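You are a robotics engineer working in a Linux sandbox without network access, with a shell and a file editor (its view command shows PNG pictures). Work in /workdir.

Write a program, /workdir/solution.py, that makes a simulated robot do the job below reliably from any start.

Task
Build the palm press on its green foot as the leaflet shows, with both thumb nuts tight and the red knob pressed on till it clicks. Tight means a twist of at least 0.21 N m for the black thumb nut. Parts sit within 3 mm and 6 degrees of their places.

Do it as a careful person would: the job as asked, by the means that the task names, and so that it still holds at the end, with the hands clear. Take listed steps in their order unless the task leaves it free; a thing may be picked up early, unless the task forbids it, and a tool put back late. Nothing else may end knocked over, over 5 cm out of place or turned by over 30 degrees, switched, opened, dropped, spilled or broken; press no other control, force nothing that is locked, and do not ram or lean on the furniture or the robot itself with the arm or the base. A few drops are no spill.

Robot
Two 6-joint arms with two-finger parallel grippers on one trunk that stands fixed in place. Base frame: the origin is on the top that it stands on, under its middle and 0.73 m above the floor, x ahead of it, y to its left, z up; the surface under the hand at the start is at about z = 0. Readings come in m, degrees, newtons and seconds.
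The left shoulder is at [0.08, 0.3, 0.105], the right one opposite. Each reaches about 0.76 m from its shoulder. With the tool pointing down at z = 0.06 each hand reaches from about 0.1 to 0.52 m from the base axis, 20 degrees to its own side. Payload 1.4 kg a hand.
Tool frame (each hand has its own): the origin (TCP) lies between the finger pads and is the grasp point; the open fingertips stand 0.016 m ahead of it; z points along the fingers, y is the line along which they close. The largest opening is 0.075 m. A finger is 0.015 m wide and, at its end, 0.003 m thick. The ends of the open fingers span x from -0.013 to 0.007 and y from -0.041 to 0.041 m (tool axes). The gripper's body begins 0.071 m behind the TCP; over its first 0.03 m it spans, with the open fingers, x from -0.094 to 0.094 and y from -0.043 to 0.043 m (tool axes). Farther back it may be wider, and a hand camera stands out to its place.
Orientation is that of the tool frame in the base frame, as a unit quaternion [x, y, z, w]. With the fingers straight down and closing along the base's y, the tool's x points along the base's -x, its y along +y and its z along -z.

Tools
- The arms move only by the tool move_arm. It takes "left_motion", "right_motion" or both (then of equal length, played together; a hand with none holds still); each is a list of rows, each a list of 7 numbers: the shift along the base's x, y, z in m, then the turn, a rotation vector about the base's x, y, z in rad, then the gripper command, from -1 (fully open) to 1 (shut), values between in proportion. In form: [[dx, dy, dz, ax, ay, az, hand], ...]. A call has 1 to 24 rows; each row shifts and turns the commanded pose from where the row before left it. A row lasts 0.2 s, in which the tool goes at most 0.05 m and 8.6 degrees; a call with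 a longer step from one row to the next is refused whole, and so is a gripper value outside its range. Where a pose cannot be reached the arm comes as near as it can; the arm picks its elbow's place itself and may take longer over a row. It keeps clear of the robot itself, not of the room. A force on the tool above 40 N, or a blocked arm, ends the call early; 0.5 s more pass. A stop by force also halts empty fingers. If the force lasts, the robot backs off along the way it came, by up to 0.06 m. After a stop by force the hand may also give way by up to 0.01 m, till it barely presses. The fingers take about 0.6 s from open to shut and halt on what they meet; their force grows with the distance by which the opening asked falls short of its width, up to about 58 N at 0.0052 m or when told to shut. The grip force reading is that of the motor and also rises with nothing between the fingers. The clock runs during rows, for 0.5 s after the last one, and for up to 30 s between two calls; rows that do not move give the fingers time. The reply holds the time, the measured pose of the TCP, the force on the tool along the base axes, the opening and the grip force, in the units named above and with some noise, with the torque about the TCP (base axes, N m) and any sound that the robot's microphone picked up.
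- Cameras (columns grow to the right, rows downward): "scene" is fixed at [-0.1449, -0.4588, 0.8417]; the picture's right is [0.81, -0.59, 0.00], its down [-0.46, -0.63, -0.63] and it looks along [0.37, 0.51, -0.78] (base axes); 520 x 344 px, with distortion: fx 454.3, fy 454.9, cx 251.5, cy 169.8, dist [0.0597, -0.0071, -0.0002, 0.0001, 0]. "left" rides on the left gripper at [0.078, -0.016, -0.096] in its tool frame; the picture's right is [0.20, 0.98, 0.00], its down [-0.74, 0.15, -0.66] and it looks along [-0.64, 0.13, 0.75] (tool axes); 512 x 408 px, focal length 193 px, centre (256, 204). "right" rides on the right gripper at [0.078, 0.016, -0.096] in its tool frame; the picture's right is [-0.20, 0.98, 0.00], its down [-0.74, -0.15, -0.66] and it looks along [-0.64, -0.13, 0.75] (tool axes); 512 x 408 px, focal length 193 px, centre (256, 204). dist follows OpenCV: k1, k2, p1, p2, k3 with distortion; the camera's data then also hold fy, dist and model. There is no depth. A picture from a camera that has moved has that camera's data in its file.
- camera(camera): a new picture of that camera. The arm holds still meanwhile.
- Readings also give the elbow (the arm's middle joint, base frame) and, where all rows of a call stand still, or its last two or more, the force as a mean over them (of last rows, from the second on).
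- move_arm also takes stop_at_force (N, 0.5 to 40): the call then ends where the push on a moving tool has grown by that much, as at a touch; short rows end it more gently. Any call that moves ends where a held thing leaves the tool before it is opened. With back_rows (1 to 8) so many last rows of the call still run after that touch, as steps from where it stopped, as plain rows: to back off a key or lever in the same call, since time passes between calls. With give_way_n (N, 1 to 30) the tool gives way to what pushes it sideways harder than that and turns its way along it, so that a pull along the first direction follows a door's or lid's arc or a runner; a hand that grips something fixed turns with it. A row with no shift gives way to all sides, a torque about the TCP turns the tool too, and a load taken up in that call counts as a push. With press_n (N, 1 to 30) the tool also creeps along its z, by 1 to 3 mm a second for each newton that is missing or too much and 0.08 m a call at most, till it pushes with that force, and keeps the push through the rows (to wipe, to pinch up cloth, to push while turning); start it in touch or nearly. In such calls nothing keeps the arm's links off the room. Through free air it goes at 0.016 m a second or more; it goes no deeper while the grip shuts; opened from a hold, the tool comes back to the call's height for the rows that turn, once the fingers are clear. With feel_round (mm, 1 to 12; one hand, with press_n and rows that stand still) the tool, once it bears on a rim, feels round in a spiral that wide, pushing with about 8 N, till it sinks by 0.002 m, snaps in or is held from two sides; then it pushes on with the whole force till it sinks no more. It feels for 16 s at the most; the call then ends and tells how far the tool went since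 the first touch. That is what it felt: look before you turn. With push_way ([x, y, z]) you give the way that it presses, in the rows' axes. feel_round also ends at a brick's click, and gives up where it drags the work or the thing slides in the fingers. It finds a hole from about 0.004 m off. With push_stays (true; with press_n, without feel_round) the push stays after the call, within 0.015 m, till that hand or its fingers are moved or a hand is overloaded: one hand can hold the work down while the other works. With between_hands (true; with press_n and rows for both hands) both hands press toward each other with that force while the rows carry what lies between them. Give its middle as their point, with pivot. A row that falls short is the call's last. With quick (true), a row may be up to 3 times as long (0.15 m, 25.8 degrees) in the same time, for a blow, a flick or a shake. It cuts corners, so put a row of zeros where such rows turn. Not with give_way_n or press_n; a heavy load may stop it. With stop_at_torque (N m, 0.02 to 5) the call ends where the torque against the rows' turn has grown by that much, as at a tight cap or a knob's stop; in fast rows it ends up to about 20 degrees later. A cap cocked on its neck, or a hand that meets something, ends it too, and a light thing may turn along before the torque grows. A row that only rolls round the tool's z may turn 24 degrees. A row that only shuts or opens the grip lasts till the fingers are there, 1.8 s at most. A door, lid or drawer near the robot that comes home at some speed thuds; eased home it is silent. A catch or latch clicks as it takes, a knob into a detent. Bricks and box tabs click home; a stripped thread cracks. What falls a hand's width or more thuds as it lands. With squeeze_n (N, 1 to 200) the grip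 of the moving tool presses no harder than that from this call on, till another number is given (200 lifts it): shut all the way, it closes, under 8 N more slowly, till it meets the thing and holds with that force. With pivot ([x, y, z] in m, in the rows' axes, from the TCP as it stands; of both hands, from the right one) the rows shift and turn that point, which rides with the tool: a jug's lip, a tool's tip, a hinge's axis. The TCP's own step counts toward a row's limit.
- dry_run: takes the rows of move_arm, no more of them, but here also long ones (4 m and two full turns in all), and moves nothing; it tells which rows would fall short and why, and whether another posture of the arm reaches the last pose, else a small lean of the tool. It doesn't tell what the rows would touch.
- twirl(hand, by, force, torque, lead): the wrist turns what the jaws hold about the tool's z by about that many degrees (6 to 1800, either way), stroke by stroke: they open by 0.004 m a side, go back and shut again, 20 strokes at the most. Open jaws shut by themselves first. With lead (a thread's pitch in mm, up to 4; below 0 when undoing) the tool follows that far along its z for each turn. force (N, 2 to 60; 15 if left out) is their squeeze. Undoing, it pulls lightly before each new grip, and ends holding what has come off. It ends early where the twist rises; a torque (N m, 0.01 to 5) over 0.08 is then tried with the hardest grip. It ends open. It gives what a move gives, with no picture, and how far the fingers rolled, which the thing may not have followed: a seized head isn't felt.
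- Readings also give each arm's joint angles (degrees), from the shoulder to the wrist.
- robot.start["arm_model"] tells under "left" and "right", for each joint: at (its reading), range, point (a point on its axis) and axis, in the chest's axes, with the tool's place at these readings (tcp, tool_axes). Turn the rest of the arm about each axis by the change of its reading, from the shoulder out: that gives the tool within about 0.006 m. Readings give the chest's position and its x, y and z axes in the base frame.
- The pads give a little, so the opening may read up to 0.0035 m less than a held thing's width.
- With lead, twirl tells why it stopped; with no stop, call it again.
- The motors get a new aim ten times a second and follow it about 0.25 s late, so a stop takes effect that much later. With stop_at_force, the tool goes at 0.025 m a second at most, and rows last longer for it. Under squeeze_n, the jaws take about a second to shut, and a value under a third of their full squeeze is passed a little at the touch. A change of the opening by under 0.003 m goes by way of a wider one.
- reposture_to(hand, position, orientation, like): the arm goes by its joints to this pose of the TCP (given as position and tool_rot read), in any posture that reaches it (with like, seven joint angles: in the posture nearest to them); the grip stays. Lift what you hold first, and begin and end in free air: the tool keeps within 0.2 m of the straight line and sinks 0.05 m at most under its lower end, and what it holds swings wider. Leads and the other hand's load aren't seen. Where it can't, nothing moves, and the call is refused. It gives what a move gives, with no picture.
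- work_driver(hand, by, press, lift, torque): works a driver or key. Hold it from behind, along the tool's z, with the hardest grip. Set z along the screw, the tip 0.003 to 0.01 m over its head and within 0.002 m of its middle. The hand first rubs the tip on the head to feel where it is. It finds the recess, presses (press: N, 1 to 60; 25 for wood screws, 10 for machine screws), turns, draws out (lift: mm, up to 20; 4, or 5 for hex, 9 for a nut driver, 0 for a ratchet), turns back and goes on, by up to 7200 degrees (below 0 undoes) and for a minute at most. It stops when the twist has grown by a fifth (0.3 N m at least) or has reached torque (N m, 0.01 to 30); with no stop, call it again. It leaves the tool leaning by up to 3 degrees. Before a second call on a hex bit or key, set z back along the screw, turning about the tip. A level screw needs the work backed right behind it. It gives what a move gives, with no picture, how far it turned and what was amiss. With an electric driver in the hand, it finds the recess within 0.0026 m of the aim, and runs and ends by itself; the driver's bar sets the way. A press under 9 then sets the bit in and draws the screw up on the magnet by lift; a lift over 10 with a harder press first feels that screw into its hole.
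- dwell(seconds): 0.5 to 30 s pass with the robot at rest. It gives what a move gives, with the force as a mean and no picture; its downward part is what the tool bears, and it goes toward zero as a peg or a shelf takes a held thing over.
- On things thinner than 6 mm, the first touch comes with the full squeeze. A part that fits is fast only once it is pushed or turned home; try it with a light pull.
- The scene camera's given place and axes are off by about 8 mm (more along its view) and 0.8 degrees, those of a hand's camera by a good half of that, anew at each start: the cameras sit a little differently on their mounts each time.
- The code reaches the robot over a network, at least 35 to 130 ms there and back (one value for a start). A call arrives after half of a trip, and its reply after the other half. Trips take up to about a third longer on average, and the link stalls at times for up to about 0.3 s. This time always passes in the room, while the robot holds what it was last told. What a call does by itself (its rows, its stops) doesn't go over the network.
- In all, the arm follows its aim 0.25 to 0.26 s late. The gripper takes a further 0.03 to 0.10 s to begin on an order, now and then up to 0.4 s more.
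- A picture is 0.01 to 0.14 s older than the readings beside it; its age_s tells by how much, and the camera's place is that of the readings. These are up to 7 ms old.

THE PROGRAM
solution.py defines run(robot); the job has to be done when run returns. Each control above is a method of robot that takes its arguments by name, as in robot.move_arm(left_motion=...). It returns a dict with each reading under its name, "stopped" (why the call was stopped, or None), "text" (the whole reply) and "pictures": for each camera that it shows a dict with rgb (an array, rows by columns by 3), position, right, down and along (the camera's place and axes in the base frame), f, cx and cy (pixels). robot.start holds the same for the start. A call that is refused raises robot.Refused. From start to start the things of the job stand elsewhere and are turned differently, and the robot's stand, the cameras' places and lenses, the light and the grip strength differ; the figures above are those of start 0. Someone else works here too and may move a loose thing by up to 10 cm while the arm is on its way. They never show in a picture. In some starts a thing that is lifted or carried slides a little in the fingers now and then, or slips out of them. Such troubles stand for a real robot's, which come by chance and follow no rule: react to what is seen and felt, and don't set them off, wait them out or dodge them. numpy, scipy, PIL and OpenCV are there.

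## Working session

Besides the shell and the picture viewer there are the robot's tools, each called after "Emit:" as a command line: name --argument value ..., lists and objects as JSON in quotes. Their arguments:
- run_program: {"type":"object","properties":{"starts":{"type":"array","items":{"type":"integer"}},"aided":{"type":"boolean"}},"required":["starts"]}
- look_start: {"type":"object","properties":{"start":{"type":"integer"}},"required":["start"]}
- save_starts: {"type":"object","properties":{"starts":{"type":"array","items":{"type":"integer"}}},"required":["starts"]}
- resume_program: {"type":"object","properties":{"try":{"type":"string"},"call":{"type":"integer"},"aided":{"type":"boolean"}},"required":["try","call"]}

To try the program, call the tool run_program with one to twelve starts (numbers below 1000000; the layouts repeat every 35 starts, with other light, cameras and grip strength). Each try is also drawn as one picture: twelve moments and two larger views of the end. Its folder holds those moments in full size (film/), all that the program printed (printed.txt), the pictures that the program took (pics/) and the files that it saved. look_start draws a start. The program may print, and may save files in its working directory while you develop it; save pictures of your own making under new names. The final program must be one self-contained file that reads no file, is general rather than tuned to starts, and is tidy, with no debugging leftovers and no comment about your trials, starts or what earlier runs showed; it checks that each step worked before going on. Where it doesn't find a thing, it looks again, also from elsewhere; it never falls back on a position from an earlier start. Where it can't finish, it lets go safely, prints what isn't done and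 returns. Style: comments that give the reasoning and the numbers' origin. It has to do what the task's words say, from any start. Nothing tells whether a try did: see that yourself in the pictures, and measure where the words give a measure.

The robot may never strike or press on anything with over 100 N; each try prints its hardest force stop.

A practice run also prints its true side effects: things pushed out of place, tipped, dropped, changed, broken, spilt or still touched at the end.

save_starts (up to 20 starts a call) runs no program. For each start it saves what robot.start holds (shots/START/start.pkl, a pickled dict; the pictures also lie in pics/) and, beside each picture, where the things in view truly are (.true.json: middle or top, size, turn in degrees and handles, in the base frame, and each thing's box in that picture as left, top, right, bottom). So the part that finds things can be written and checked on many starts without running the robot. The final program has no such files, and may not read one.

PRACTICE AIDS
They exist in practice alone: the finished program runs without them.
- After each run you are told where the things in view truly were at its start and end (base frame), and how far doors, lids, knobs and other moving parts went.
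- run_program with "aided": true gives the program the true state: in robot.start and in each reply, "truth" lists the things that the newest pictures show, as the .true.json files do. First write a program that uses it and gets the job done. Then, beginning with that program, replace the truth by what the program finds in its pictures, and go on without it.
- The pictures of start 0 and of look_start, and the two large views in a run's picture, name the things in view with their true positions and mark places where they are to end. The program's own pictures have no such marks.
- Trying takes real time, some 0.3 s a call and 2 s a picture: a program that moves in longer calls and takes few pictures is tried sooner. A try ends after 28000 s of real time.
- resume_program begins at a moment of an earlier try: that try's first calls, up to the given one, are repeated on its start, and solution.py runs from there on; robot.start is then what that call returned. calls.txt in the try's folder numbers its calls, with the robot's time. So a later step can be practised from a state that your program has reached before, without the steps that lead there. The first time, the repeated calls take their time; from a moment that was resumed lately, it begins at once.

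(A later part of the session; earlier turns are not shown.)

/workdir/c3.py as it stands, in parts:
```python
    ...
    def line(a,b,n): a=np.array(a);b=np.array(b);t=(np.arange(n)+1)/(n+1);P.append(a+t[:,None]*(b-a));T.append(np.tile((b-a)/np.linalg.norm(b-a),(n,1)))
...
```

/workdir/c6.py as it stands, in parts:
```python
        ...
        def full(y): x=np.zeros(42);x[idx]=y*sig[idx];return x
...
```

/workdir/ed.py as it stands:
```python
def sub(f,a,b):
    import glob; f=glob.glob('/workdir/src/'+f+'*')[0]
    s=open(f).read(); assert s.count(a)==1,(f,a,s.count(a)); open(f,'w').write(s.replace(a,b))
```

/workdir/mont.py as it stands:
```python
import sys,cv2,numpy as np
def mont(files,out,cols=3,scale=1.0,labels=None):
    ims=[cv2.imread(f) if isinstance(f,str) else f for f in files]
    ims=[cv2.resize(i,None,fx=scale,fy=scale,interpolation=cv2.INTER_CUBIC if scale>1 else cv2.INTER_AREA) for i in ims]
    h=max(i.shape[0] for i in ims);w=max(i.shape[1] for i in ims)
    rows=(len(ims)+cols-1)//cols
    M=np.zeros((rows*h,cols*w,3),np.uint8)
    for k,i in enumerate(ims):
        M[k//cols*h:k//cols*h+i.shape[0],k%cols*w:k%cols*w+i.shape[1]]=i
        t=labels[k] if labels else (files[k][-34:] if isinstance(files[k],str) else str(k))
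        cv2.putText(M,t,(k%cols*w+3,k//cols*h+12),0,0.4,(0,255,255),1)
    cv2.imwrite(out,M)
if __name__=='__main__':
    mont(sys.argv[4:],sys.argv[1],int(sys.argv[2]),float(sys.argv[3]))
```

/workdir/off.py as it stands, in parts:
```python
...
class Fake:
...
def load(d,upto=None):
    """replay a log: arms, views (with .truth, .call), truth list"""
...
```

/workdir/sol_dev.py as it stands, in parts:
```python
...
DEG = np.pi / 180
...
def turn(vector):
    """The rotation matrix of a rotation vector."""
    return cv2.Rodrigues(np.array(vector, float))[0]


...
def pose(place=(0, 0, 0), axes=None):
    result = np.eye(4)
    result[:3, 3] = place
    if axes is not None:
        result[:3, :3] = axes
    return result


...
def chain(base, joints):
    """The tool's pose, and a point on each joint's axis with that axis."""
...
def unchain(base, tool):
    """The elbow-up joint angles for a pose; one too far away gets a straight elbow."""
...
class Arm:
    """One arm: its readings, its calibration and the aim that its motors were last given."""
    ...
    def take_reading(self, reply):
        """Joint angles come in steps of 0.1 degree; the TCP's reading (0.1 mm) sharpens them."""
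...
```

```bash
cd /workdir
grep -v nudge runs/014_start0/notes.txt | grep -v "CK \|errors\|travel" | cut -c1-190 | sed 's/  */ /g'
```

```text
[46 64s] foot 0.797 [[ 0.174 -0.985 0. 0.288] [ 0.985 0.174 0. -0.034]]
[79 136s] fingers left 0.914 [-4.542 -0.432 7.585 0.049 -0.005 0.078]
[79 136s] fingers right 0.921 [-1.816 -0.305 -5.764 -0.317 0.027 0.113]
[79 136s] calibrated [15, 15] [[-0.013 -1. 0. 0.273] [ 1. -0.013 0. -0.036]]
[79 136s] found nut [ 0.363 0.056 -0. ] 0.645
[79 136s] found nut [ 0.169 -0.101 0.001] 0.633
[79 136s] found knob [ 0.244 -0.306 -0. ] 0.599
[79 136s] found ram [ 0.292 -0.19 -0. ] 0.555
[79 136s] found sleeve [0.239 0.195 0. ] 0.450
[79 136s] found die [0.147 0.159 0. ] 0.420
[79 136s] found sleeve [0.433 0.001 0. ] 0.342
[79 136s] found bridge [ 0.388 -0.097 -0. ] 0.224
[79 136s] found spring [ 0.216 -0.005 -0. ] 0.202
[79 136s] grasp die 0.350 left [ 0. 0. 21.] 0.000
[82 162s] measure die [-0.6 -0.5 0.1 0. -0. 0. ] 0.540 [([0.156, 0.156, 0.01], 0)]
[89 168s] homed 5 [0.182 0.319 0.364]
[90 170s] gripped die 25.100 57.900
[92 171s] measure die [ 0. -0.1 0.3 0.1 -0.9 0. ] 0.849 [([0.158, 0.152, 0.041], 1)]
[95 177s] measure die [-0.3 0. 0.2 0. 0.4 0. ] 0.674 [([0.281, -0.04, 0.033], 1)]
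[95 177s] measure foot [ 0.5 -0.1 0.3 -0. -0.1 0.1] 0.475 []
[106 186s] homed 9 [ 0.407 -0.496 -1.649]
[106 186s] hover [-0.552 0.163 9.214] [ 0.267 0.173 -0.086]
[107 187s] tap die 0 [-1.836 -0.054 1.138] 8.000 [-1.2, 1.6, -0.6]
[108 188s] home die [0.324 0.032 1.392] [1.8, -2.0, 0.9]
[112 192s] measure die [-0. -1. 0.4 0. -0. -0. ] 0.439 [([0.281, -0.04, 0.02], 0)]
[112 192s] grasp sleeve 0.976 right [ 0. 0. 50.] 20.000
[116 201s] measure sleeve [-0.6 -1.2 -0.1 0. -0. 0. ] 0.588 [([0.441, -0.005, 0.038], 0)]
[120 206s] homed 2 [-0.159 -0.533 -0.03 ]
[121 207s] gripped sleeve 20.900 57.800
[123 208s] measure sleeve [ 1.7 0.1 -0.3 0. 0. 0. ] 0.680 [([0.442, -0.004, 0.069], 0)]
[126 213s] measure sleeve [-0.1 0.1 -0. -0.1 0.2 -0. ] 0.654 [([0.282, -0.092, 0.166], 0)]
[126 213s] measure foot [-0.2 0.6 0. 0. 0. 0. ] 0.505 []
[137 222s] homed 9 [-0.47 -1.521 1.004]
[137 222s] hover [ -0.091 -0.793 109.061] [ 0.385 0.19 -0.012]
[138 223s] tap sleeve 0 [-0.602 0.346 99.614] 105.000 [-1.2, -0.8, -0.7]
[139 226s] home sleeve [-0.028 0.478 0.271] [-0.1, 0.1, 4.7]
[143 230s] measure sleeve [ 0.3 -0.2 0.3 0. 0. 0. ] 0.560 [([0.279, -0.09, 0.056], 0)]
[143 230s] grasp sleeve 0.974 left [ 0. 0. 50.] 20.000
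[147 238s] measure sleeve [-0.2 0.1 -0. -0. 0. 0. ] 0.634 [([0.249, 0.192, 0.038], 0)]
[151 243s] homed 2 [0.419 0.325 0.685]
[152 245s] gripped sleeve 19.800 58.100
[154 246s] measure sleeve [ 1.1 -0.2 -0.3 0.1 -0.1 0. ] 0.712 [([0.249, 0.191, 0.067], 0)]
[157 250s] measure sleeve [ 0.1 0. -0.1 0. -0.2 0. ] 0.689 [([0.281, 0.01, 0.164], 0)]
[157 250s] measure foot [ 0.1 0.7 -0. -0. -0. -0. ] 0.519 []
[166 258s] homed 8 [-0.119 -0.089 -0.624]
[166 258s] hover [ -0.057 0.321 109.624] [-0.32 -0.003 0.092]
[167 259s] tap sleeve 0 [ 0.119 -0.253 97.916] 105.000 [-0.9, 1.3, -0.3]
[168 262s] home sleeve [-0.06 -0.153 0.669] [1.0, 0.3, -0.8]
[172 266s] measure sleeve [-1. -0.7 0.2 0. 0. 0. ] 0.599 [([0.28, 0.01, 0.056], 0)]
[172 266s] grasp bridge 0.736 right [25. 0. 14.] 10.000
[176 276s] measure bridge [-0.2 -0.6 -0. 0. 0. -0.3] 0.589 [([0.394, -0.103, 0.012], 0)]
[182 281s] homed 4 [ 0.578 0.279 -0.088]
[183 283s] gripped bridge 35.300 57.900
[185 284s] measure bridge [-1. 0.4 -0.5 -0.1 0.1 -0.2] 0.494 [([0.392, -0.104, 0.036], 1)]
[188 290s] measure bridge [-0.1 0.1 0.1 -0.1 -0. 0. ] 0.481 [([0.28, -0.04, 0.138], 1)]
[188 290s] measure foot [-0.4 0.1 -0. -0. 0. -0.1] 0.668 []
[199 299s] homed 9 [-0.391 0.064 0.124]
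[199 299s] hover [-0.177 0.039 33.816] [0.102 0.415 0.238]
[200 300s] tap bridge 0 [ 0.46 0.116 25.009] 30.000 [-0.8, -1.4, -1.4]
[201 302s] home bridge [ 0.061 -0.692 0.571] [2.0, 2.4, -0.1]
[205 305s] measure bridge [-0.1 0.3 0.2 0. -0. 0.1] 0.428 [([0.28, -0.041, 0.105], 0)]
[205 305s] grasp nut 0.954 right [ 0. 0. 15.] 10.000
[208 311s] measure nut [ 0.4 -0.2 0.1 -0. 0. -0. ] 0.756 [([0.175, -0.104, 0.008], 0)]
[219 320s] homed 9 [ 0.342 -0.127 0.875]
[220 322s] gripped nut 28.500 58.200
[222 323s] measure nut [ 0.7 0.1 -0.1 -0. -0.1 0. ] 0.716 [([0.176, -0.103, 0.039], 0)]
[225 327s] measure nut [-0.2 0. 0.1 0. 0.3 -0. ] 0.545 [([0.278, -0.09, 0.137], 0)]
[225 327s] measure foot [-0.1 0.5 -0.1 0. -0. 0. ] 0.576 []
[225 327s] measure bridge [-0.3 0.7 -0.1 0. 0. -0. ] 0.499 [([0.28, -0.041, 0.105], 0)]
[226 328s] homed 0 [0.274 0.033 0.072]
[226 328s] hover [-0.521 -0.276 10.428] [-0.197 0.167 0.256]
[227 330s] tap nut 0 [ 0.3 -0.096 -0.002] 6.500 [-0.2, -1.6, 0.3]
[228 330s] home nut [ 1.035 -0.298 -0.047] [2.9, 2.9, 1.7]
[232 334s] measure nut [ 0.4 0. 0. 0. 0. -0. ] 0.564 [([0.28, -0.09, 0.124], 0)]
[232 334s] stroke right 33 0.000
[242 354s] turned 0.667 [0.04, 0.02, 0.03, 0.08, 0.04, 0.06] 28.900 22.000 [ 0.187 -0.162 0.824]
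[253 376s] turned 1.333 [0.05, 0.05, 0.05, 0.03, 0.05, 0.05] 28.900 21.900 [-0.211 -0.393 -0.067]
[264 397s] turned 2.000 [0.04, 0.05, 0.04, 0.08, 0.01, 0.05] 28.500 21.800 [-0.004 -0.727 0.07 ]
[275 420s] turned 2.667 [0.04, 0.05, 0.03, 0.08, 0.03, 0.04] 28.500 22.100 [0.107 0.279 0.185]
[286 442s] turned 3.333 [0.06, 0.02, 0.01, 0.04, 0.01, 0.03] 28.500 21.100 [-0.397 -0.217 -0.659]
[297 464s] turned 4.000 [0.02, 0.06, 0.08, 0.04, 0.04, 0.03] 28.500 22.500 [-0.001 -0.862 -0.822]
[308 486s] turned 4.667 [0.05, 0.04, 0.04, 0.04, 0.05, 0.04] 28.500 22.300 [-0.241 -0.265 -0.512]
[319 508s] turned 5.333 [0.05, 0.07, 0.05, 0.07, 0.04, 0.04] 28.500 22.100 [-0.081 -0.535 -1.139]
[330 530s] turned 6.000 [0.04, 0.01, 0.05, 0.02, 0.04, 0.12] 28.500 22.200 [ 0.134 -0.389 -0.729]
[336 544s] turned 6.125 [0.42] 28.900 22.400 [-0.994 1.361 -0.815]
[340 547s] measure nut [-0.3 -0.7 0.1 0. -0. -0. ] 0.409 [([0.28, -0.09, 0.116], 0)]
[340 547s] grasp nut 0.954 left [ 0. 0. 15.] 10.000
[345 560s] measure nut [-0.2 0.7 0.2 0. -0. 0. ] 0.665 [([0.371, 0.051, 0.008], 0)]
[351 565s] homed 4 [ 0.143 -0.48 0.295]
[352 566s] gripped nut 28.500 57.500
[354 568s] measure nut [ 1.1 -0.1 0.5 0. -0.6 -0. ] 0.640 [([0.373, 0.05, 0.037], 0)]
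[357 571s] measure nut [-0.2 -0.1 0.2 0. 0.3 -0. ] 0.591 [([0.28, 0.009, 0.136], 1)]
[357 571s] measure foot [ 0.5 0.5 0.1 -0. -0. -0. ] 0.515 []
[357 571s] measure bridge [-0.1 0.6 0.2 0. -0. -0.1] 0.565 [([0.28, -0.041, 0.105], 0)]
[368 580s] homed 9 [-0.101 0.842 -0.714]
[368 580s] hover [-0.907 -0.004 11.157] [-0.375 -0.032 0.054]
[369 582s] tap nut 0 [-0.508 -0.027 5.193] 6.500 [-1.5, 1.7, 0.8]
[375 586s] homed 5 [-0.173 0.173 -0.23 ]
[375 586s] hover [-0.405 0.412 10.73 ] [-0.129 0.012 0.022]
[376 588s] tap nut 1 [-0.035 0.965 0.2 ] 6.500 [-0.4, 2.3, -0.4]
[377 589s] home nut [0.384 0.783 0.548] [1.8, -3.3, 3.0]
[381 592s] measure nut [-0.4 -0.2 0.3 -0. 0. 0. ] 0.549 [([0.28, 0.01, 0.124], 0)]
[381 592s] stroke left 32 0.000
[391 613s] turned 0.646 [0.04, 0.06, 0.09, 0.04, 0.04, 0.03] 28.500 22.100 [2.396 0.538 0.363]
[402 635s] turned 1.292 [0.08, 0.05, 0.03, 0.07, 0.06, 0.05] 28.900 22.000 [ 0.341 -0.051 0.693]
[413 657s] turned 1.938 [0.05, 0.02, 0.07, 0.07, 0.05, 0.02] 28.900 22.100 [-0.436 0.162 -0.274]
[424 679s] turned 2.583 [0.04, 0.04, 0.06, 0.04, 0.04, 0.09] 28.500 21.600 [-0.786 0.14 -1.045]
[435 700s] turned 3.229 [0.08, 0.06, 0.05, 0.09, 0.09, 0.05] 28.500 21.700 [-1.427 0.295 -0.208]
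[446 722s] turned 3.875 [0.05, 0.04, 0.06, 0.05, 0.07, 0.01] 28.900 21.900 [-1.018 0.842 -1.723]
[457 744s] turned 4.521 [0.06, 0.03, 0.06, 0.06, 0.03, 0.08] 28.900 22.500 [-0.325 1.191 -1.974]
[468 766s] turned 5.167 [0.07, 0.08, 0.07, 0.05, 0.06, 0.02] 28.500 21.500 [-1.407 1.063 -1.134]
[479 788s] turned 5.813 [0.04, 0.06, 0.08, 0.02, 0.06, 0.09] 28.500 22.400 [-1.219 0.694 -0.057]
[487 806s] turned 6.188 [0.02, 0.22, 0.41] 28.900 23.600 [ 1.088 -3.189 -0.874]
[491 809s] measure nut [-0.1 0.2 0.3 -0. 0. -0. ] 0.448 [([0.28, 0.01, 0.116], 0)]
[491 809s] grasp spring 0.377 left [ 0. 0. 29.] -20.000
[495 821s] measure spring [ 0.6 -0.2 -0. -0. -0. 0. ] 0.349 [([0.222, -0.008, 0.008], 0)]
[503 828s] homed 6 [ 0.055 0.203 -0.044]
[504 829s] gripped spring 22.800 58.200
[506 830s] measure spring [ 0. -0.1 0.3 0.1 -1.4 -0. ] 0.371 [([0.223, -0.011, 0.04], 1)]
[509 834s] measure spring [-0.9 -0. 0.1 0.1 0.8 0. ] 0.565 [([0.278, -0.041, 0.133], 2)]
[509 834s] measure foot [ 0.4 0. -0.1 -0. 0. 0.1] 0.788 []
[509 834s] measure bridge [ 0. 0.4 0.2 -0. -0. 0.1] 0.554 [([0.28, -0.041, 0.105], 0)]
[520 843s] homed 9 [ 0.63 -0.389 0.329]
[520 843s] hover [ 0.366 -0.309 12.254] [-0.516 -0.488 1.11 ]
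[521 845s] tap spring 0 [ 0.112 -0.734 4.218] 8.000 [-0.3, 0.0, 0.6]
[522 846s] home spring [0.278 0.184 1.488] [0.9, -4.1, 1.2]
[526 849s] measure spring [-0.2 0.1 0.1 0. -0. -0. ] 0.394 [([0.279, -0.04, 0.116], 0)]
[526 849s] grasp ram 0.874 right [ 0. 0. 86.] 30.000
[531 862s] measure ram [ 0.6 1.2 -0.1 -0. -0. -0. ] 0.555 [([0.297, -0.194, 0.051], 0)]
[539 870s] homed 6 [ 0.369 0.031 -0.463]
[540 871s] gripped ram 26.600 58.000
[542 872s] measure ram [ 0.4 0.9 0.8 -0.2 -0.3 0. ] 0.534 [([0.293, -0.196, 0.075], 1)]
[545 876s] measure ram [-0.3 0.4 0.2 0.2 -0.3 0. ] 0.606 [([0.279, -0.043, 0.19], 2)]
[545 876s] measure foot [-0.6 0.5 -0.4 0. -0. -0.1] 0.713 []
[545 876s] measure bridge [ 0.6 0.5 -0.4 0. -0. -0.1] 0.511 [([0.28, -0.041, 0.105], 0)]
[555 884s] homed 9 [-0.247 -0.19 0.112]
[555 884s] hover [-0.044 -0.162 63.888] [-0.079 0.061 1.058]
[556 886s] tap ram 0 [ 0.903 -0.735 56.193] 60.000 [-0.7, -1.1, -1.3]
[557 888s] home ram [ 0.306 -0.835 0.754] [1.8, 1.4, 0.9]
[561 892s] measure ram [ 0.6 0.2 -0. -0. 0. 0. ] 0.337 [([0.28, -0.04, 0.106], 0)]
[561 892s] grasp knob 0.947 right [-0. 0. 21.] 20.000
[564 898s] measure knob [ 0.8 0.4 0.2 -0. -0. -0. ] 0.654 [([0.247, -0.309, 0.016], 0)]
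[569 902s] homed 3 [-0.462 -0.076 -0.331]
[570 904s] gripped knob 40.300 58.100
[572 905s] measure knob [-0.5 0.2 1.3 -0. 0.2 -0. ] 0.544 [([0.247, -0.31, 0.046], 1)]
[575 910s] measure knob [-0.6 0.1 0.6 -0.1 -0.1 -0. ] 0.462 [([0.282, -0.038, 0.182], 1)]
[575 910s] measure foot [-0.6 0.1 -0.2 0. -0. -0. ] 0.639 []
[575 910s] measure ram [-0.6 0.4 -0.5 -0. -0. 0. ] 0.406 [([0.28, -0.04, 0.106], 0)]
[586 919s] homed 9 [-1.536 1.861 1.024]
[586 919s] hover [ 1.198 -2.018 14.411] [2.854 4.102 0.097]
[587 920s] tap knob 0 [ 3.195 -2.459 8.557] 11.000 [-1.7, -1.5, 1.0]
[589 922s] homed 1 [-0.045 -0.153 -0.45 ]
[589 922s] hover [-0.833 0.093 15.45 ] [ 0.89 0.623 -0.073]
[590 924s] tap knob 1 [0.305 0.475 4.66 ] 11.000 [-1.9, -1.4, -2.2]
[591 925s] REPLY move_arm {'heard': 'snap'}
[591 925s] press 3 [-0.848 -1.064 -0.811] [1.1, 2.6, 2.6] [-0.406 0.723 -0.193]
[592 926s] press 6 [-1.821 -0.509 -4.433] [0.9, 1.9, 7.0] [-0.329 0.331 0.265]
[593 927s] press 9 [-1.501 -1.817 -7.035] [0.9, 2.1, 9.6] [ 0.267 0.463 -0.312]
[594 928s] press 12 [ -2.184 -0.747 -10.35 ] [-1.0, -0.2, 10.9] [-0.505 0.454 0.403]
[595 929s] press 15 [ -1.651 -2.005 -12.532] [0.0, 2.8, 14.3] [-0.087 0.343 -0.12 ]
[596 930s] press 18 [ -2.898 -1.201 -14.482] [-1.5, -0.5, 21.2] [-0.347 0.329 0.371]
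[597 931s] press 21 [ -3.111 -3.151 -16.409] [-0.9, 0.7, 22.5] [-0.164 0.778 -0.118]
[598 932s] press 24 [ -4.124 -2.469 -20.092] [-0.7, 0.1, 27.7] [-0.837 0.887 0.27 ]
[599 933s] press 27 [ -3.769 -3.774 -20.299] [-2.1, 0.6, 26.8] [-0.113 0.443 -0.231]
[600 934s] press 30 [ -3.967 -3.228 -20.6 ] [-3.2, -1.6, 28.4] [-1.01 0.983 0.37 ]
[601 935s] press 33 [ -4.159 -4.425 -21.062] [-0.5, 1.1, 33.0] [-0.363 0.602 -0.139]
[602 936s] press 36 [ -4.56 -3.839 -21.556] [-2.8, -3.3, 33.8] [-0.69 0.803 0.175]
[603 938s] home knob [-0.137 -1.635 0.895] [-2.3, -1.3, -3.3]
[607 941s] measure knob [-0.5 -0.2 -0.5 0. 0. 0. ] 0.652 [([0.28, -0.04, 0.162], 0)]
[608 945s] END real 1315.239 cpu 40.903
```

```bash
cd /workdir && grep -h "heard" runs/014_start*/notes.txt | cut -c1-150; grep "press\|tap knob" runs/014_start4/notes.txt | head -8| sed 's/  */ /g'; grep "^\[5[78]" runs/014_start0/notes.txt | grep nudge | sed 's/  */ /g'; grep "^\[1[23]" runs/014_start0/notes.txt | grep nudge | sed 's/  */ /g'; for s in 1 2 8; do echo == $s; grep -v "nudge\|CK \|errors\|Traceback" runs/014_start$s/notes.txt | cut -c1-150 | sed 's/  */ /g' | head -42; done
```

```text
[591 925s] REPLY move_arm {'heard': 'snap'}
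[593 911s] REPLY move_arm {'heard': 'snap'}
[552 872s] REPLY move_arm {'heard': 'thud'}
[592 910s] tap knob 0 [ 0.639 -0.314 3.571] 11.000 [-2.2, 2.6, -1.7]
[593 911s] press 3 [-0.908 0.866 -0.502] [0.8, -2.8, 2.3] [ 0.585 0.204 -0.251]
[594 912s] press 6 [-2.583 -0.108 -3.916] [1.4, -0.7, 6.2] [0.342 0.199 0.265]
[595 913s] press 9 [-1.775 0.936 -6.484] [1.5, -1.6, 9.8] [0.108 0.053 0.068]
[596 914s] press 12 [ -2.887 0.06 -11.835] [-0.6, 1.0, 12.8] [ 0.658 0.582 -0.337]
[597 915s] press 15 [ -2.282 1.009 -13.226] [0.2, -1.1, 14.6] [-0.151 0.021 0.714]
[598 916s] press 18 [ -3.431 -0.099 -14.815] [-1.0, 2.3, 16.7] [0.487 0.612 0.097]
[599 916s] press 21 [ -3.118 1.425 -15.211] [-1.6, -0.4, 20.1] [-0.324 -0.047 -0.159]
[577 912s] nudge [-0.004 -0.565 -0.507] [ 0.075 0.112 -0.107] [ 0.295 -0.297 -0.045 -0.579 -0.011 -0.199]
[578 912s] nudge [0.564 2.734 1.657] [-0.229 -0.58 0.395] [ 0.352 0.123 0.023 0.104 -0.128 -0.194]
[579 913s] nudge [-1.953 1.129 -0.337] [0.055 0.093 0.67 ] [ 0.249 -0.084 -0.037 -0.214 0.094 -0.106]
[580 914s] nudge [-0.778 1.918 0.231] [-0.007 -0.212 0.553] [ 0.492 -0.076 0.018 -0.218 -0.351 -0.199]
[581 915s] nudge [-1.159 2.106 1.006] [-0.137 -0.217 0.68 ] [ 0.292 -0.058 -0.004 0.194 0.076 -0.099]
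[582 916s] nudge [-1.987 0.434 0.23 ] [-0.05 0.193 0.539] [ 0.284 0.17 -0.007 -0.229 0.131 -0.098]
[583 916s] nudge [-0.955 2.24 -0.775] [ 0.186 -0.195 0.664] [ 0.391 -0.108 0.046 0.145 -0.041 -0.199]
[584 917s] nudge [-2.39 1.03 -0.25] [0.051 0.176 0.747] [ 0.479 -0.369 -0.022 -0.031 -0.063 -0.097]
[585 918s] nudge [-2.492 1.609 2.344] [-0.378 0.007 0.886] [ 0.404 -0.096 -0.014 -0.093 -0.012 -0.201]
[586 919s] nudge [-1.536 1.861 1.024] [-0.129 -0.116 0.724] [ 0.254 -0.099 0.012 -0.028 0.25 -0.007]
[589 922s] nudge [-0.958 0.635 -0.732] [0.128 0.053 0.345] [ 0.237 0.015 -0.022 0.041 0.063 0.195]
[120 206s] nudge [-1.545 -1.709 0.28 ] [-0.092 0.552 -0.124] [-0.009 -0.011 0.009 0.072 0.072 -0.099]
[128 214s] nudge [-1.797 1.219 0.778] [-0.155 0.072 0.554] [ 0.05 0.55 -0.379 -0.212 0.126 -0.093]
[129 215s] nudge [ 1.902 2.305 -0.321] [ 0.159 -0.563 0.092] [ 0.102 -0.168 -0.018 -0.258 -0.107 -0. ]
[130 216s] nudge [0.808 1.183 0.511] [-0.056 -0.276 0.078] [-0.054 -0.023 0.006 0.402 0.103 -0.006]
[131 217s] nudge [-1.194 -1.81 0.256] [-0.124 0.402 -0.126] [-0.019 -0.007 -0.014 -0.225 0.063 0.003]
[132 218s] nudge [0.876 0.616 0.253] [-0.018 -0.206 -0.042] [-0.051 -0.097 0.019 0.095 0.085 0.093]
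[133 218s] nudge [-0.192 -0.439 0.314] [-0.078 0.08 -0.048] [ 0.039 0.229 0.044 0.116 -0.082 -0.092]
[134 219s] nudge [-0.871 -0.34 -1.514] [0.273 0.19 0.093] [ 0.072 0.254 -0.042 -0.335 -0.123 0.005]
[135 220s] nudge [ 1.197 1.75 -1.228] [ 0.315 -0.378 0.115] [ 0.021 -0.181 -0.018 -0.098 0.026 -0.003]
[136 221s] nudge [0.407 0.491 1.098] [-0.199 -0.137 0.019] [-0.06 -0.166 0.021 0.238 0.042 0.092]
[137 222s] nudge [-0.47 -1.521 1.004] [-0.249 0.253 -0.202] [ 0.092 0.01 0.005 -0.091 -0.107 -0.098]
== 1
[46 63s] foot 0.907 [[-0.174 -0.985 0. 0.244] [ 0.985 -0.174 0. 0.086]]
[80 127s] fingers left 0.899 [2.127 2.66 7.427 0.357 0.125 0.226]
[80 127s] fingers right 0.854 [-3.018 3.71 -2.18 -0.071 -0.044 0.061]
[80 127s] calibrated [14, 11] [[ 0.008 -1. 0. 0.234] [ 1. 0.008 0. 0.11 ]]
[80 127s] found nut [ 0.336 0.144 -0. ] 0.596
[80 127s] found nut [ 0.383 0.24 -0. ] 0.570
[80 127s] found knob [ 0.21 -0.005 -0. ] 0.473
[80 127s] found sleeve [ 0.147 0.042 -0. ] 0.455
[80 127s] found die [0.37 0.084 0. ] 0.425
[80 127s] found bridge [ 0.186 -0.149 -0.001] 0.420
[80 127s] found ram [ 0.319 -0.027 -0. ] 0.362
[80 127s] found sleeve [ 0.127 0.107 -0.001] 0.294
[80 127s] found spring [ 0.264 0.004 -0. ] 0.259
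[80 127s] grasp die 0.354 left [ 0. 0. 21.] 0.000
[81 147s] travel left [0.368 0.085 0.056] room 0.021 0.020 20 0.163 False
[83 152s] measure die [-1.8 -0.5 0. 0. -0. -0. ] 0.519 [([0.366, 0.085, 0.01], 0)]
[87 156s] homed 2 [-0.616 0.079 0.085]
[88 157s] gripped die 25.000 59.300
[90 158s] measure die [ 0. -0.1 -0.3 0.1 -0.6 -0. ] 0.725 [([0.366, 0.085, 0.035], 0)]
[90 158s] travel left [0.234 0.111 0.06 ] room 0.003 0.002 19 0.175 False
[93 165s] measure die [ 0. 0. 0.1 -0. 0.2 0. ] 0.386 [([0.227, 0.114, 0.042], 2)]
[93 165s] measure foot [-0.5 0.4 -0.3 0.1 0.1 -0. ] 0.381 []
[104 173s] homed 9 [ 10.833 -14.751 -18.6 ]
[104 173s] hover [-11.214 14.039 31.562] [12.946 9.553 0.677]
[105 175s] tap die 0 [-14.25 19.299 38.955] 8.000 [-0.1, 1.1, 24.2]
[115 185s] REPLY move_arm {'stopped': 'stopped in row 1 (left hand): the force on the tool passed its limit at 40 N (the readings are from after the s
[115 185s] STOPPED stopped in row 1 (left hand): the force on the tool passed its limit at 40 N (the readings are from after the stop); the commanded 
[115 185s] TROUBLE the left arm stopped: stopped in row 1 (left hand): the force on the tool passed its limit at 40 N (the readings are from after the
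[116 186s] REPLY move_arm {'stops so far': '1, the hardest at 40 N'}
[117 188s] REPLY move_arm {'stops so far': '1, the hardest at 40 N'}
[118 189s] REPLY reposture_to {'stops so far': '1, the hardest at 40 N'}
[119 190s] REPLY move_arm {'stops so far': '1, the hardest at 40 N'}
[119 190s] travel left [0.177 0.173 0.14 ] room 0.034 0.020 13 0.163 False
[120 195s] REPLY move_arm {'stops so far': '1, the hardest at 40 N'}
[121 195s] travel left [0.107 0.14 0.14 ] room 0.031 0.020 12 0.163 False
[122 199s] REPLY move_arm {'stops so far': '1, the hardest at 40 N'}
[123 199s] travel left [0.274 0.187 0.14 ] room 0.016 0.020 32 0.213 True
[124 201s] REPLY move_arm {'stops so far': '1, the hardest at 40 N'}
[125 206s] REPLY move_arm {'stops so far': '1, the hardest at 40 N'}
[126 207s] REPLY move_arm {'stops so far': '1, the hardest at 40 N'}
[128 209s] REPLY move_arm {'stops so far': '1, the hardest at 40 N'}
[128 209s] travel left [0.195 0.127 0.14 ] room 0.034 0.020 29 0.163 False
== 2
[46 63s] foot 0.887 [[ 0. -1. 0. 0.284] [ 1. 0. 0. 0.114]]
[78 128s] fingers left 0.919 [-1.458 -0.407 -2.435 -0.078 0.01 0.265]
[78 128s] fingers right 0.886 [ 1.383 3.574 4.131 0.124 -0.166 -0.009]
[78 128s] calibrated [16, 12] [[-0.01 -1. 0. 0.279] [ 1. -0.01 0. 0.112]]
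[78 128s] found nut [0.227 0.366 0. ] 0.700
[78 128s] found nut [ 0.354 -0.019 -0.001] 0.585
[78 128s] found knob [ 0.244 -0.031 -0.001] 0.542
[78 128s] found sleeve [ 0.215 0.096 -0. ] 0.475
[78 128s] found sleeve [0.39 0.352 0. ] 0.474
[78 128s] found ram [ 0.451 0.097 -0. ] 0.471
[78 128s] found bridge [ 0.256 -0.247 -0.001] 0.464
[78 128s] found die [0.444 0.208 0. ] 0.415
[78 128s] found spring [ 0.379 0.114 -0. ] 0.220
[78 128s] grasp die 0.343 left [ 0. 0. 21.] 0.000
[79 148s] travel left [0.443 0.206 0.056] room 0.021 0.020 21 0.163 False
[81 153s] measure die [-2.1 -0.7 0. -0. -0. 0. ] 0.597 [([0.446, 0.204, 0.01], 0)]
[84 156s] homed 1 [-0.481 0.102 0.118]
[85 157s] gripped die 24.800 60.000
[87 159s] measure die [ 1.2 -0.2 -0.4 0.1 -0.7 -0. ] 0.755 [([0.446, 0.203, 0.036], 1)]
[87 159s] travel left [0.279 0.115 0.06 ] room -0.002 -0.003 35 0.175 False
[91 168s] measure die [ 0. -0.1 -0. 0. -0.3 0. ] 0.573 [([0.277, 0.115, 0.042], 1)]
[91 168s] measure foot [-1. -0.5 -0.7 -0.1 -0. -0. ] 0.470 []
[102 177s] homed 9 [ 9.271 -9.671 -13.238]
[102 177s] hover [-8.95 9.957 25.631] [5.215 5.198 0.473]
[103 179s] tap die 0 [-10.85 12.932 29.315] 8.000 [-2.9, 5.1, 22.9]
[114 188s] homed 9 [ 9.202 -9.637 -15.515]
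[114 188s] hover [-8.963 9.307 28.2 ] [11.676 11.443 0.086]
[115 190s] tap die 1 [-14.547 15.104 32.524] 8.000 [-1.1, 2.2, 27.9]
[126 200s] homed 9 [ 8.204 -8.867 -17.316]
[126 200s] hover [-7.276 6.817 29.493] [17.215 16.435 -0.196]
[127 202s] REPLY move_arm {'stopped': 'stopped in row 3 (left hand): the force on the tool passed its limit at 40 N (the readings are from after the s
[127 202s] STOPPED stopped in row 3 (left hand): the force on the tool passed its limit at 40 N (the readings are from after the stop); the commanded 
[127 202s] TROUBLE the left arm stopped: stopped in row 3 (left hand): the force on the tool passed its limit at 40 N (the readings are from after the
[128 203s] REPLY move_arm {'stops so far': '1, the hardest at 40 N'}
[129 205s] REPLY move_arm {'stops so far': '1, the hardest at 40 N'}
[130 205s] REPLY reposture_to {'stops so far': '1, the hardest at 40 N'}
[131 206s] REPLY move_arm {'stops so far': '1, the hardest at 40 N'}
[131 206s] travel left [0.222 0.161 0.14 ] room 0.036 0.020 12 0.163 False
[132 211s] REPLY move_arm {'stops so far': '1, the hardest at 40 N'}
[133 211s] travel left [0.156 0.12 0.14 ] room 0.042 0.020 12 0.163 False
[134 214s] REPLY move_arm {'stops so far': '1, the hardest at 40 N'}
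[135 214s] travel left [0.239 0.229 0.14 ] room 0.032 0.020 38 0.163 True
== 8
[46 65s] foot 0.901 [[ 0. -1. 0. 0.28 ] [ 1. 0. 0. 0.042]]
[79 132s] fingers left 0.912 [ 1.417 7.422 3.865 -0.278 -0.01 -0.262]
[79 132s] fingers right 0.913 [ 2.244 -4.105 0.488 -0.142 -0.109 0.14 ]
[79 132s] calibrated [15, 16] [[ 0.012 -1. 0. 0.275] [ 1. 0.012 0. 0.055]]
[79 132s] found nut [0.399 0.259 0. ] 0.616
[79 132s] found knob [ 0.328 -0.184 -0. ] 0.564
[79 132s] found nut [0.274 0.317 0. ] 0.562
[79 132s] found sleeve [ 0.204 0.369 -0.001] 0.554
[79 132s] found die [ 0.369 0.112 -0. ] 0.466
[79 132s] found bridge [ 0.114 0.088 -0. ] 0.425
[79 132s] found ram [ 0.389 -0.028 -0. ] 0.404
[79 132s] found sleeve [ 0.265 0.153 -0. ] 0.359
[79 132s] found spring [ 0.266 -0.209 0. ] 0.290
[79 132s] grasp die 0.353 left [ 0. 0. 21.] 0.000
[80 152s] travel left [0.368 0.114 0.056] room 0.022 0.020 20 0.163 False
[82 157s] measure die [-0.5 -0.5 0.1 0. -0. -0. ] 0.556 [([0.373, 0.118, 0.01], 0)]
[89 163s] homed 5 [ 0.088 -0.03 -0.279]
[90 165s] gripped die 24.800 54.200
[92 166s] measure die [-0.5 0.1 0.6 -0. -0.5 0. ] 0.845 [([0.373, 0.118, 0.036], 0)]
[92 166s] travel left [0.276 0.057 0.06 ] room -0.001 -0.001 19 0.174 False
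[95 172s] measure die [ 0.1 0. 0.1 0. -0.4 0. ] 0.361 [([0.278, 0.066, 0.043], 2)]
[95 172s] measure foot [-0.2 -0.3 -0.6 -0.1 0. 0. ] 0.379 []
[106 181s] homed 9 [ 8.796 -10.694 -15.07 ]
[106 181s] hover [-7.82 10.614 27.638] [5.501 5.835 1.208]
[107 183s] tap die 0 [-10.42 12.754 29.943] 8.000 [-2.2, 3.7, 19.3]
[118 193s] homed 9 [ 7.659 -9.675 -15.654]
[118 193s] hover [-6.936 9.791 27.743] [11.117 9.843 0.341]
[119 195s] tap die 1 [-11.047 14.05 33.854] 8.000 [-1.1, 1.7, 26.9]
[130 206s] REPLY move_arm {'stopped': 'stopped in row 1 (left hand): the force on the tool passed its limit at 40 N (the readings are from after the s
[130 206s] STOPPED stopped in row 1 (left hand): the force on the tool passed its limit at 40 N (the readings are from after the stop); the commanded 
[130 206s] TROUBLE the left arm stopped: stopped in row 1 (left hand): the force on the tool passed its limit at 40 N (the readings are from after the
[131 207s] REPLY move_arm {'stops so far': '1, the hardest at 40 N'}
[132 209s] REPLY move_arm {'stops so far': '1, the hardest at 40 N'}
[133 210s] REPLY reposture_to {'stops so far': '1, the hardest at 40 N'}
[134 211s] REPLY move_arm {'stops so far': '1, the hardest at 40 N'}
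[134 211s] travel left [ 0.259 -0.036 0.19 ] room 0.018 0.013 11 0.163 False
[135 216s] REPLY move_arm {'stops so far': '1, the hardest at 40 N'}
[136 216s] travel left [0.192 0.093 0.14 ] room 0.052 0.020 8 0.163 False
[137 219s] REPLY move_arm {'stops so far': '1, the hardest at 40 N'}
[138 219s] travel left [0.25 0.181 0.14 ] room 0.037 0.020 30 0.163 False
[139 225s] REPLY move_arm {'stops so far': '1, the hardest at 40 N'}
[140 230s] REPLY move_arm {'stops so far': '1, the hardest at 40 N'}
```

```bash
cd /workdir && cat > t7.py <<'EOF'
from off import *
def aims(d):
    L=pickle.load(open(d+'/log.pkl','rb'))
    R=Fake(L[0][2]); arms={n:Arm(R,n) for n in ('left','right')}; out=[]
    for i,(n,k,r) in enumerate(L):
        if isinstance(r,str): continue
        if n=='move_arm':
            for a in arms.values():
                if a.name+'_motion' in k:
                    T=chain(a.base,a.aim)[0]; q0=a.joints; a0=a.aim; A=[]
                    for row in k[a.name+'_motion']: T=pose(T[:3,3]+row[:3],turn(row[3:6])@T[:3,:3]); A.append(unchain(a.base,T))
                    a.aim=A[-1]; a.take_reading(r)
                    if r['stopped']: a.aim=a.joints
                    out.append(dict(i=i,arm=a.name,q0=q0,a0=a0,A=np.array(A),q=a.joints,r={x:y for x,y in r.items() if x not in('pictures','truth')},k={x:y for x,y in k.items() if 'motion' not in x}))
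        elif n=='reposture_to':
            a=arms[k['hand']]; a.aim=unchain(a.base,pose(k['position'],Rotation.from_quat(k['orientation']).as_matrix())); a.take_reading(r)
    return out
if __name__=='__main__':
    D={s:aims('runs/014_start%d'%s) for s in (0,3,4,7,11)}
    pickle.dump(D,open('tmp/aims.pkl','wb'))
    ims=[]
    for s in (0,4):
      for arm in ('left','right'):
        im=np.full((600,700,3),255,'u1')
        for j in range(6):
            cv2.line(im,(0,50+100*j),(700,50+100*j),(200,200,200))
            for o in D[s]:
                if o['arm']==arm: cv2.circle(im,(o['i'],int(50+100*j-25*(o['A'][-1]-o['q'])[j]/DEG)),1,(255*(j%2),0,0),-1)
        ims.append(im)
    mont(ims,'tmp/m.png',2,1)
EOF
python3 t7.py
```

```text
(no output)
```

View /workdir/tmp/m.png

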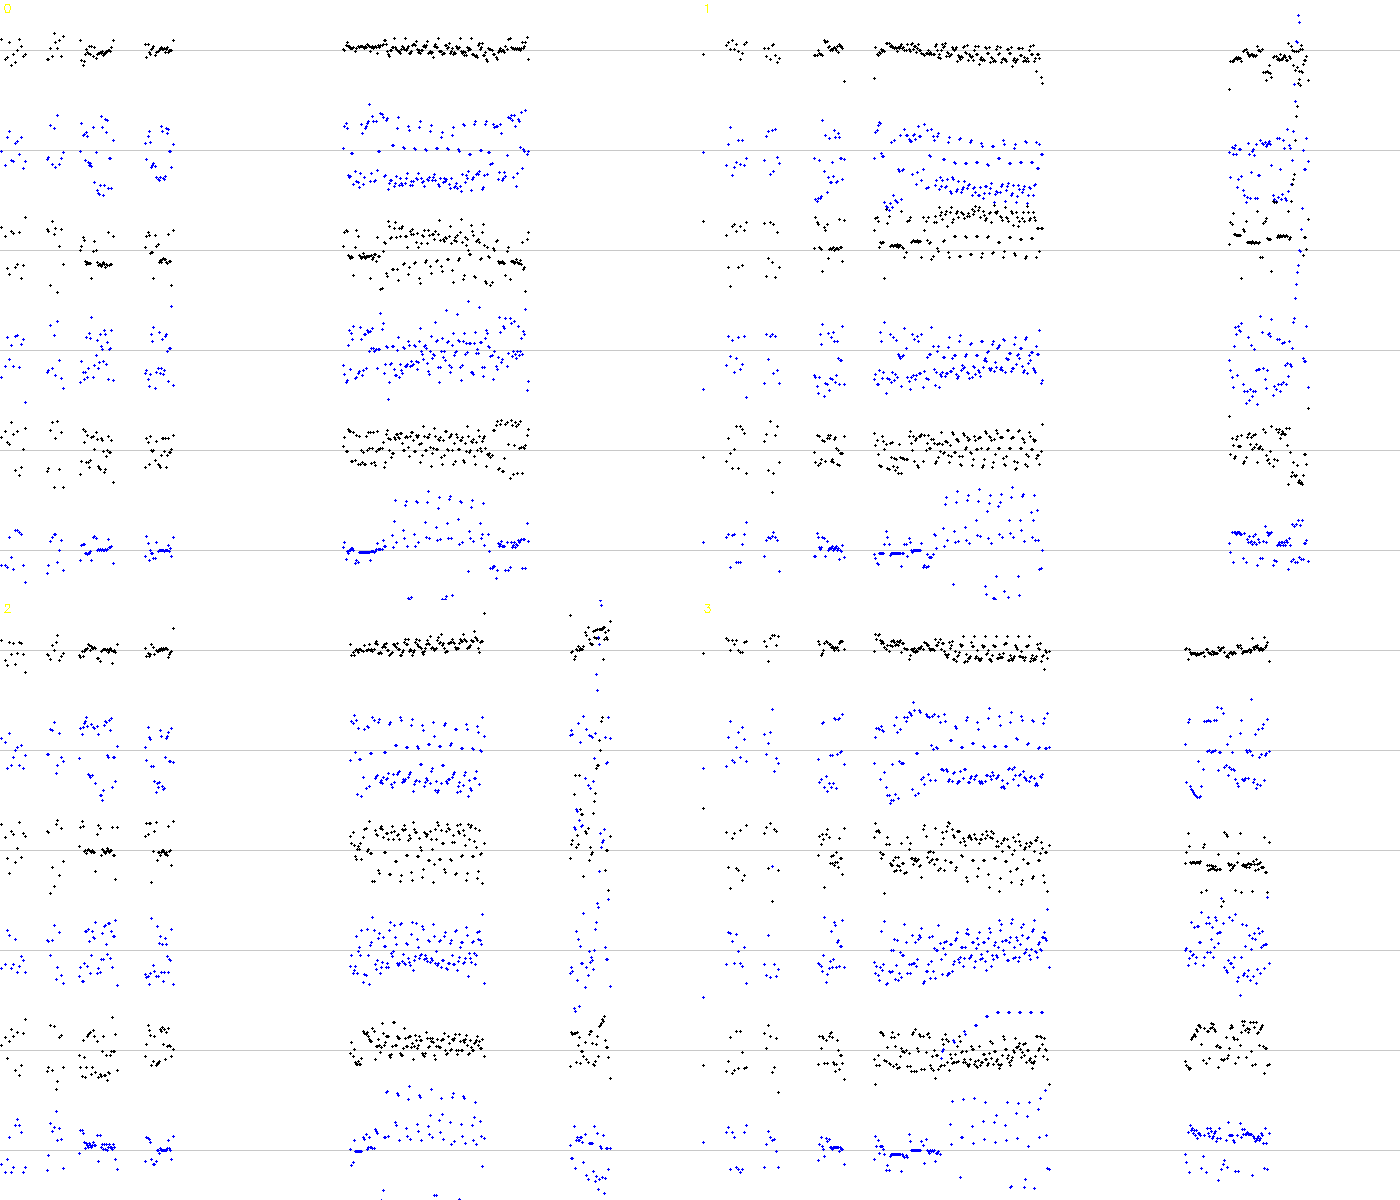

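```bash
cd /workdir && cat > t8.py <<'EOF'
from off import *
D=pickle.load(open('tmp/aims.pkl','rb'))
np.set_printoptions(precision=2)
for o in D[4]:
    if 296<=o['i']<=308 or 238<=o['i']<=248: print(o['i'],o['arm'][0],len(o['A']),o['r']['clock'],(o['q']/DEG).round(0),(o['A'][-1]-o['q'])/DEG)
print([o for o in D[4] if o['i']==300][0]['r']['text'])
EOF
python3 t8.py
```

```text
238 r 3 334.5 [52. 14. 77. 75.  2.  2.] [ 0.28  1.34 -0.8   0.98 -0.78 -0.08]
240 r 1 336.6 [51. 14. 77. 76.  2.  2.] [ 0.4   1.11 -0.75  0.25 -0.67 -0.18]
241 r 22 341.7 [ 57.   7.  88.  81.  -0. 112.] [ 0.02 -0.76  0.21 -0.37 -0.64  3.65]
242 r 4 343.1 [ 58.   6.  93.  76.   0. 111.] [ 0.27 -0.79  0.72 -0.98  0.43  3.95]
243 r 1 344.4 [ 58.   6.  93.  75.   0. 111.] [ 0.25 -0.81  0.45  0.07  0.22  4.04]
244 r 7 346.4 [59. 13. 85. 77.  0. 71.] [-0.05  1.41 -0.8   0.3  -0.63 -2.3 ]
245 r 6 348.2 [56. 20. 77. 79. -0. 29.] [-0.19  1.13 -0.43 -0.19  0.62 -2.65]
246 r 6 350.0 [ 51.  21.  75.  79.   0. -12.] [-0.21 -0.79  0.73  0.33  0.42 -2.24]
247 r 6 351.7 [ 46.  18.  80.  78.  -0. -52.] [-0.31 -0.87  0.95 -1.02 -0.49 -2.48]
248 r 6 353.5 [ 44.  12.  88.  76.   0. -94.] [-0.16 -1.25  1.12 -0.94  0.34 -2.86]
296 r 24 448.8 [56. 19. 80. 77.  0. 35.] [ 0.52 -1.15  0.14 -0.21 -0.46  1.36]
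297 r 11 451.6 [ 58.   6.  95.  74.   0. 112.] [-0.33 -1.12  0.35 -0.3  -0.37  5.5 ]
298 r 1 453.0 [ 58.   6.  95.  74.   0. 112.] [-0.32 -1.01  0.15  0.09 -0.57  5.5 ]
299 r 8 455.2 [59. 13. 87. 75.  0. 71.] [-0.18  1.35 -1.67  1.18 -0.73 -2.31]
300 r 6 456.9 [56. 20. 79. 78.  0. 29.] [-0.29  0.96 -1.13  0.8  -0.61 -2.26]
301 r 6 458.8 [ 51.  21.  76.  78.   0. -11.] [-0.29 -1.5   0.26  1.03 -0.59 -2.25]
302 r 6 460.6 [ 46.  18.  81.  76.  -0. -52.] [-0.32 -1.21 -0.04  0.36 -0.22 -2.18]
303 r 6 462.3 [ 44.  11.  89.  75.   0. -95.] [-0.12 -1.47  0.36 -0.01  0.53 -2.67]
304 r 2 463.3 [  44.    9.   92.   74.    0. -110.] [ 0.23 -1.52  0.46 -0.2   0.44 -2.53]
305 r 1 464.1 [  44.    9.   92.   74.    0. -110.] [ 0.24  0.13 -0.48  0.39  0.03  0.98]
306 r 1 465.1 [  44.    9.   92.   74.    0. -109.] [ 0.25  0.13 -0.47  0.4   0.03  0.38]
307 r 24 470.5 [56. 19. 80. 77. -0. 35.] [ 0.55 -1.34  0.44 -0.43 -0.32  1.91]
308 r 11 473.3 [ 58.   6.  95.  74.  -0. 111.] [-0.43 -0.76  0.15 -0.43 -0.22  5.5 ]
clock: 456.9
left_position: [0.317, 0.3473, 0.3679]
left_tool_rot: [-0.077, 0.799, 0.056, 0.594]
left_wrist_force: [-0.1, -0.6, 0.7]
left_torque: [0.0, 0.02, -0.02]
left_gripper_width: 0.0316
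left_finger_force: 0.0
left_joint angles: [-9.9, -38.5, 0.0, 100.5, 44.8, 90.9, 0.3]
left_elbow: [-0.0821, 0.2749, 0.3121]
right_position: [0.2686, -0.0317, 0.1345]
right_tool_rot: [-0.67, 0.741, 0.011, 0.034]
right_wrist_force: [-2.6, -2.5, -0.7]
right_torque: [0.0, -0.02, 0.07]
right_gripper_width: 0.0289
right_finger_force: 22.0
right_joint angles: [55.6, 19.8, 0.0, 78.5, 77.6, 89.7, -28.6]
right_elbow: [0.1218, -0.2101, 0.3529]
right joints allow a turn about the tool's z of: [150.0, -90.0]
chest position: [-0.0, -0.0001, 0.1049]
chest axes: [[1.0, 0.0, 0.0], [0.0, 1.0, 0.0], [0.0, 0.0, 1.0]]
```

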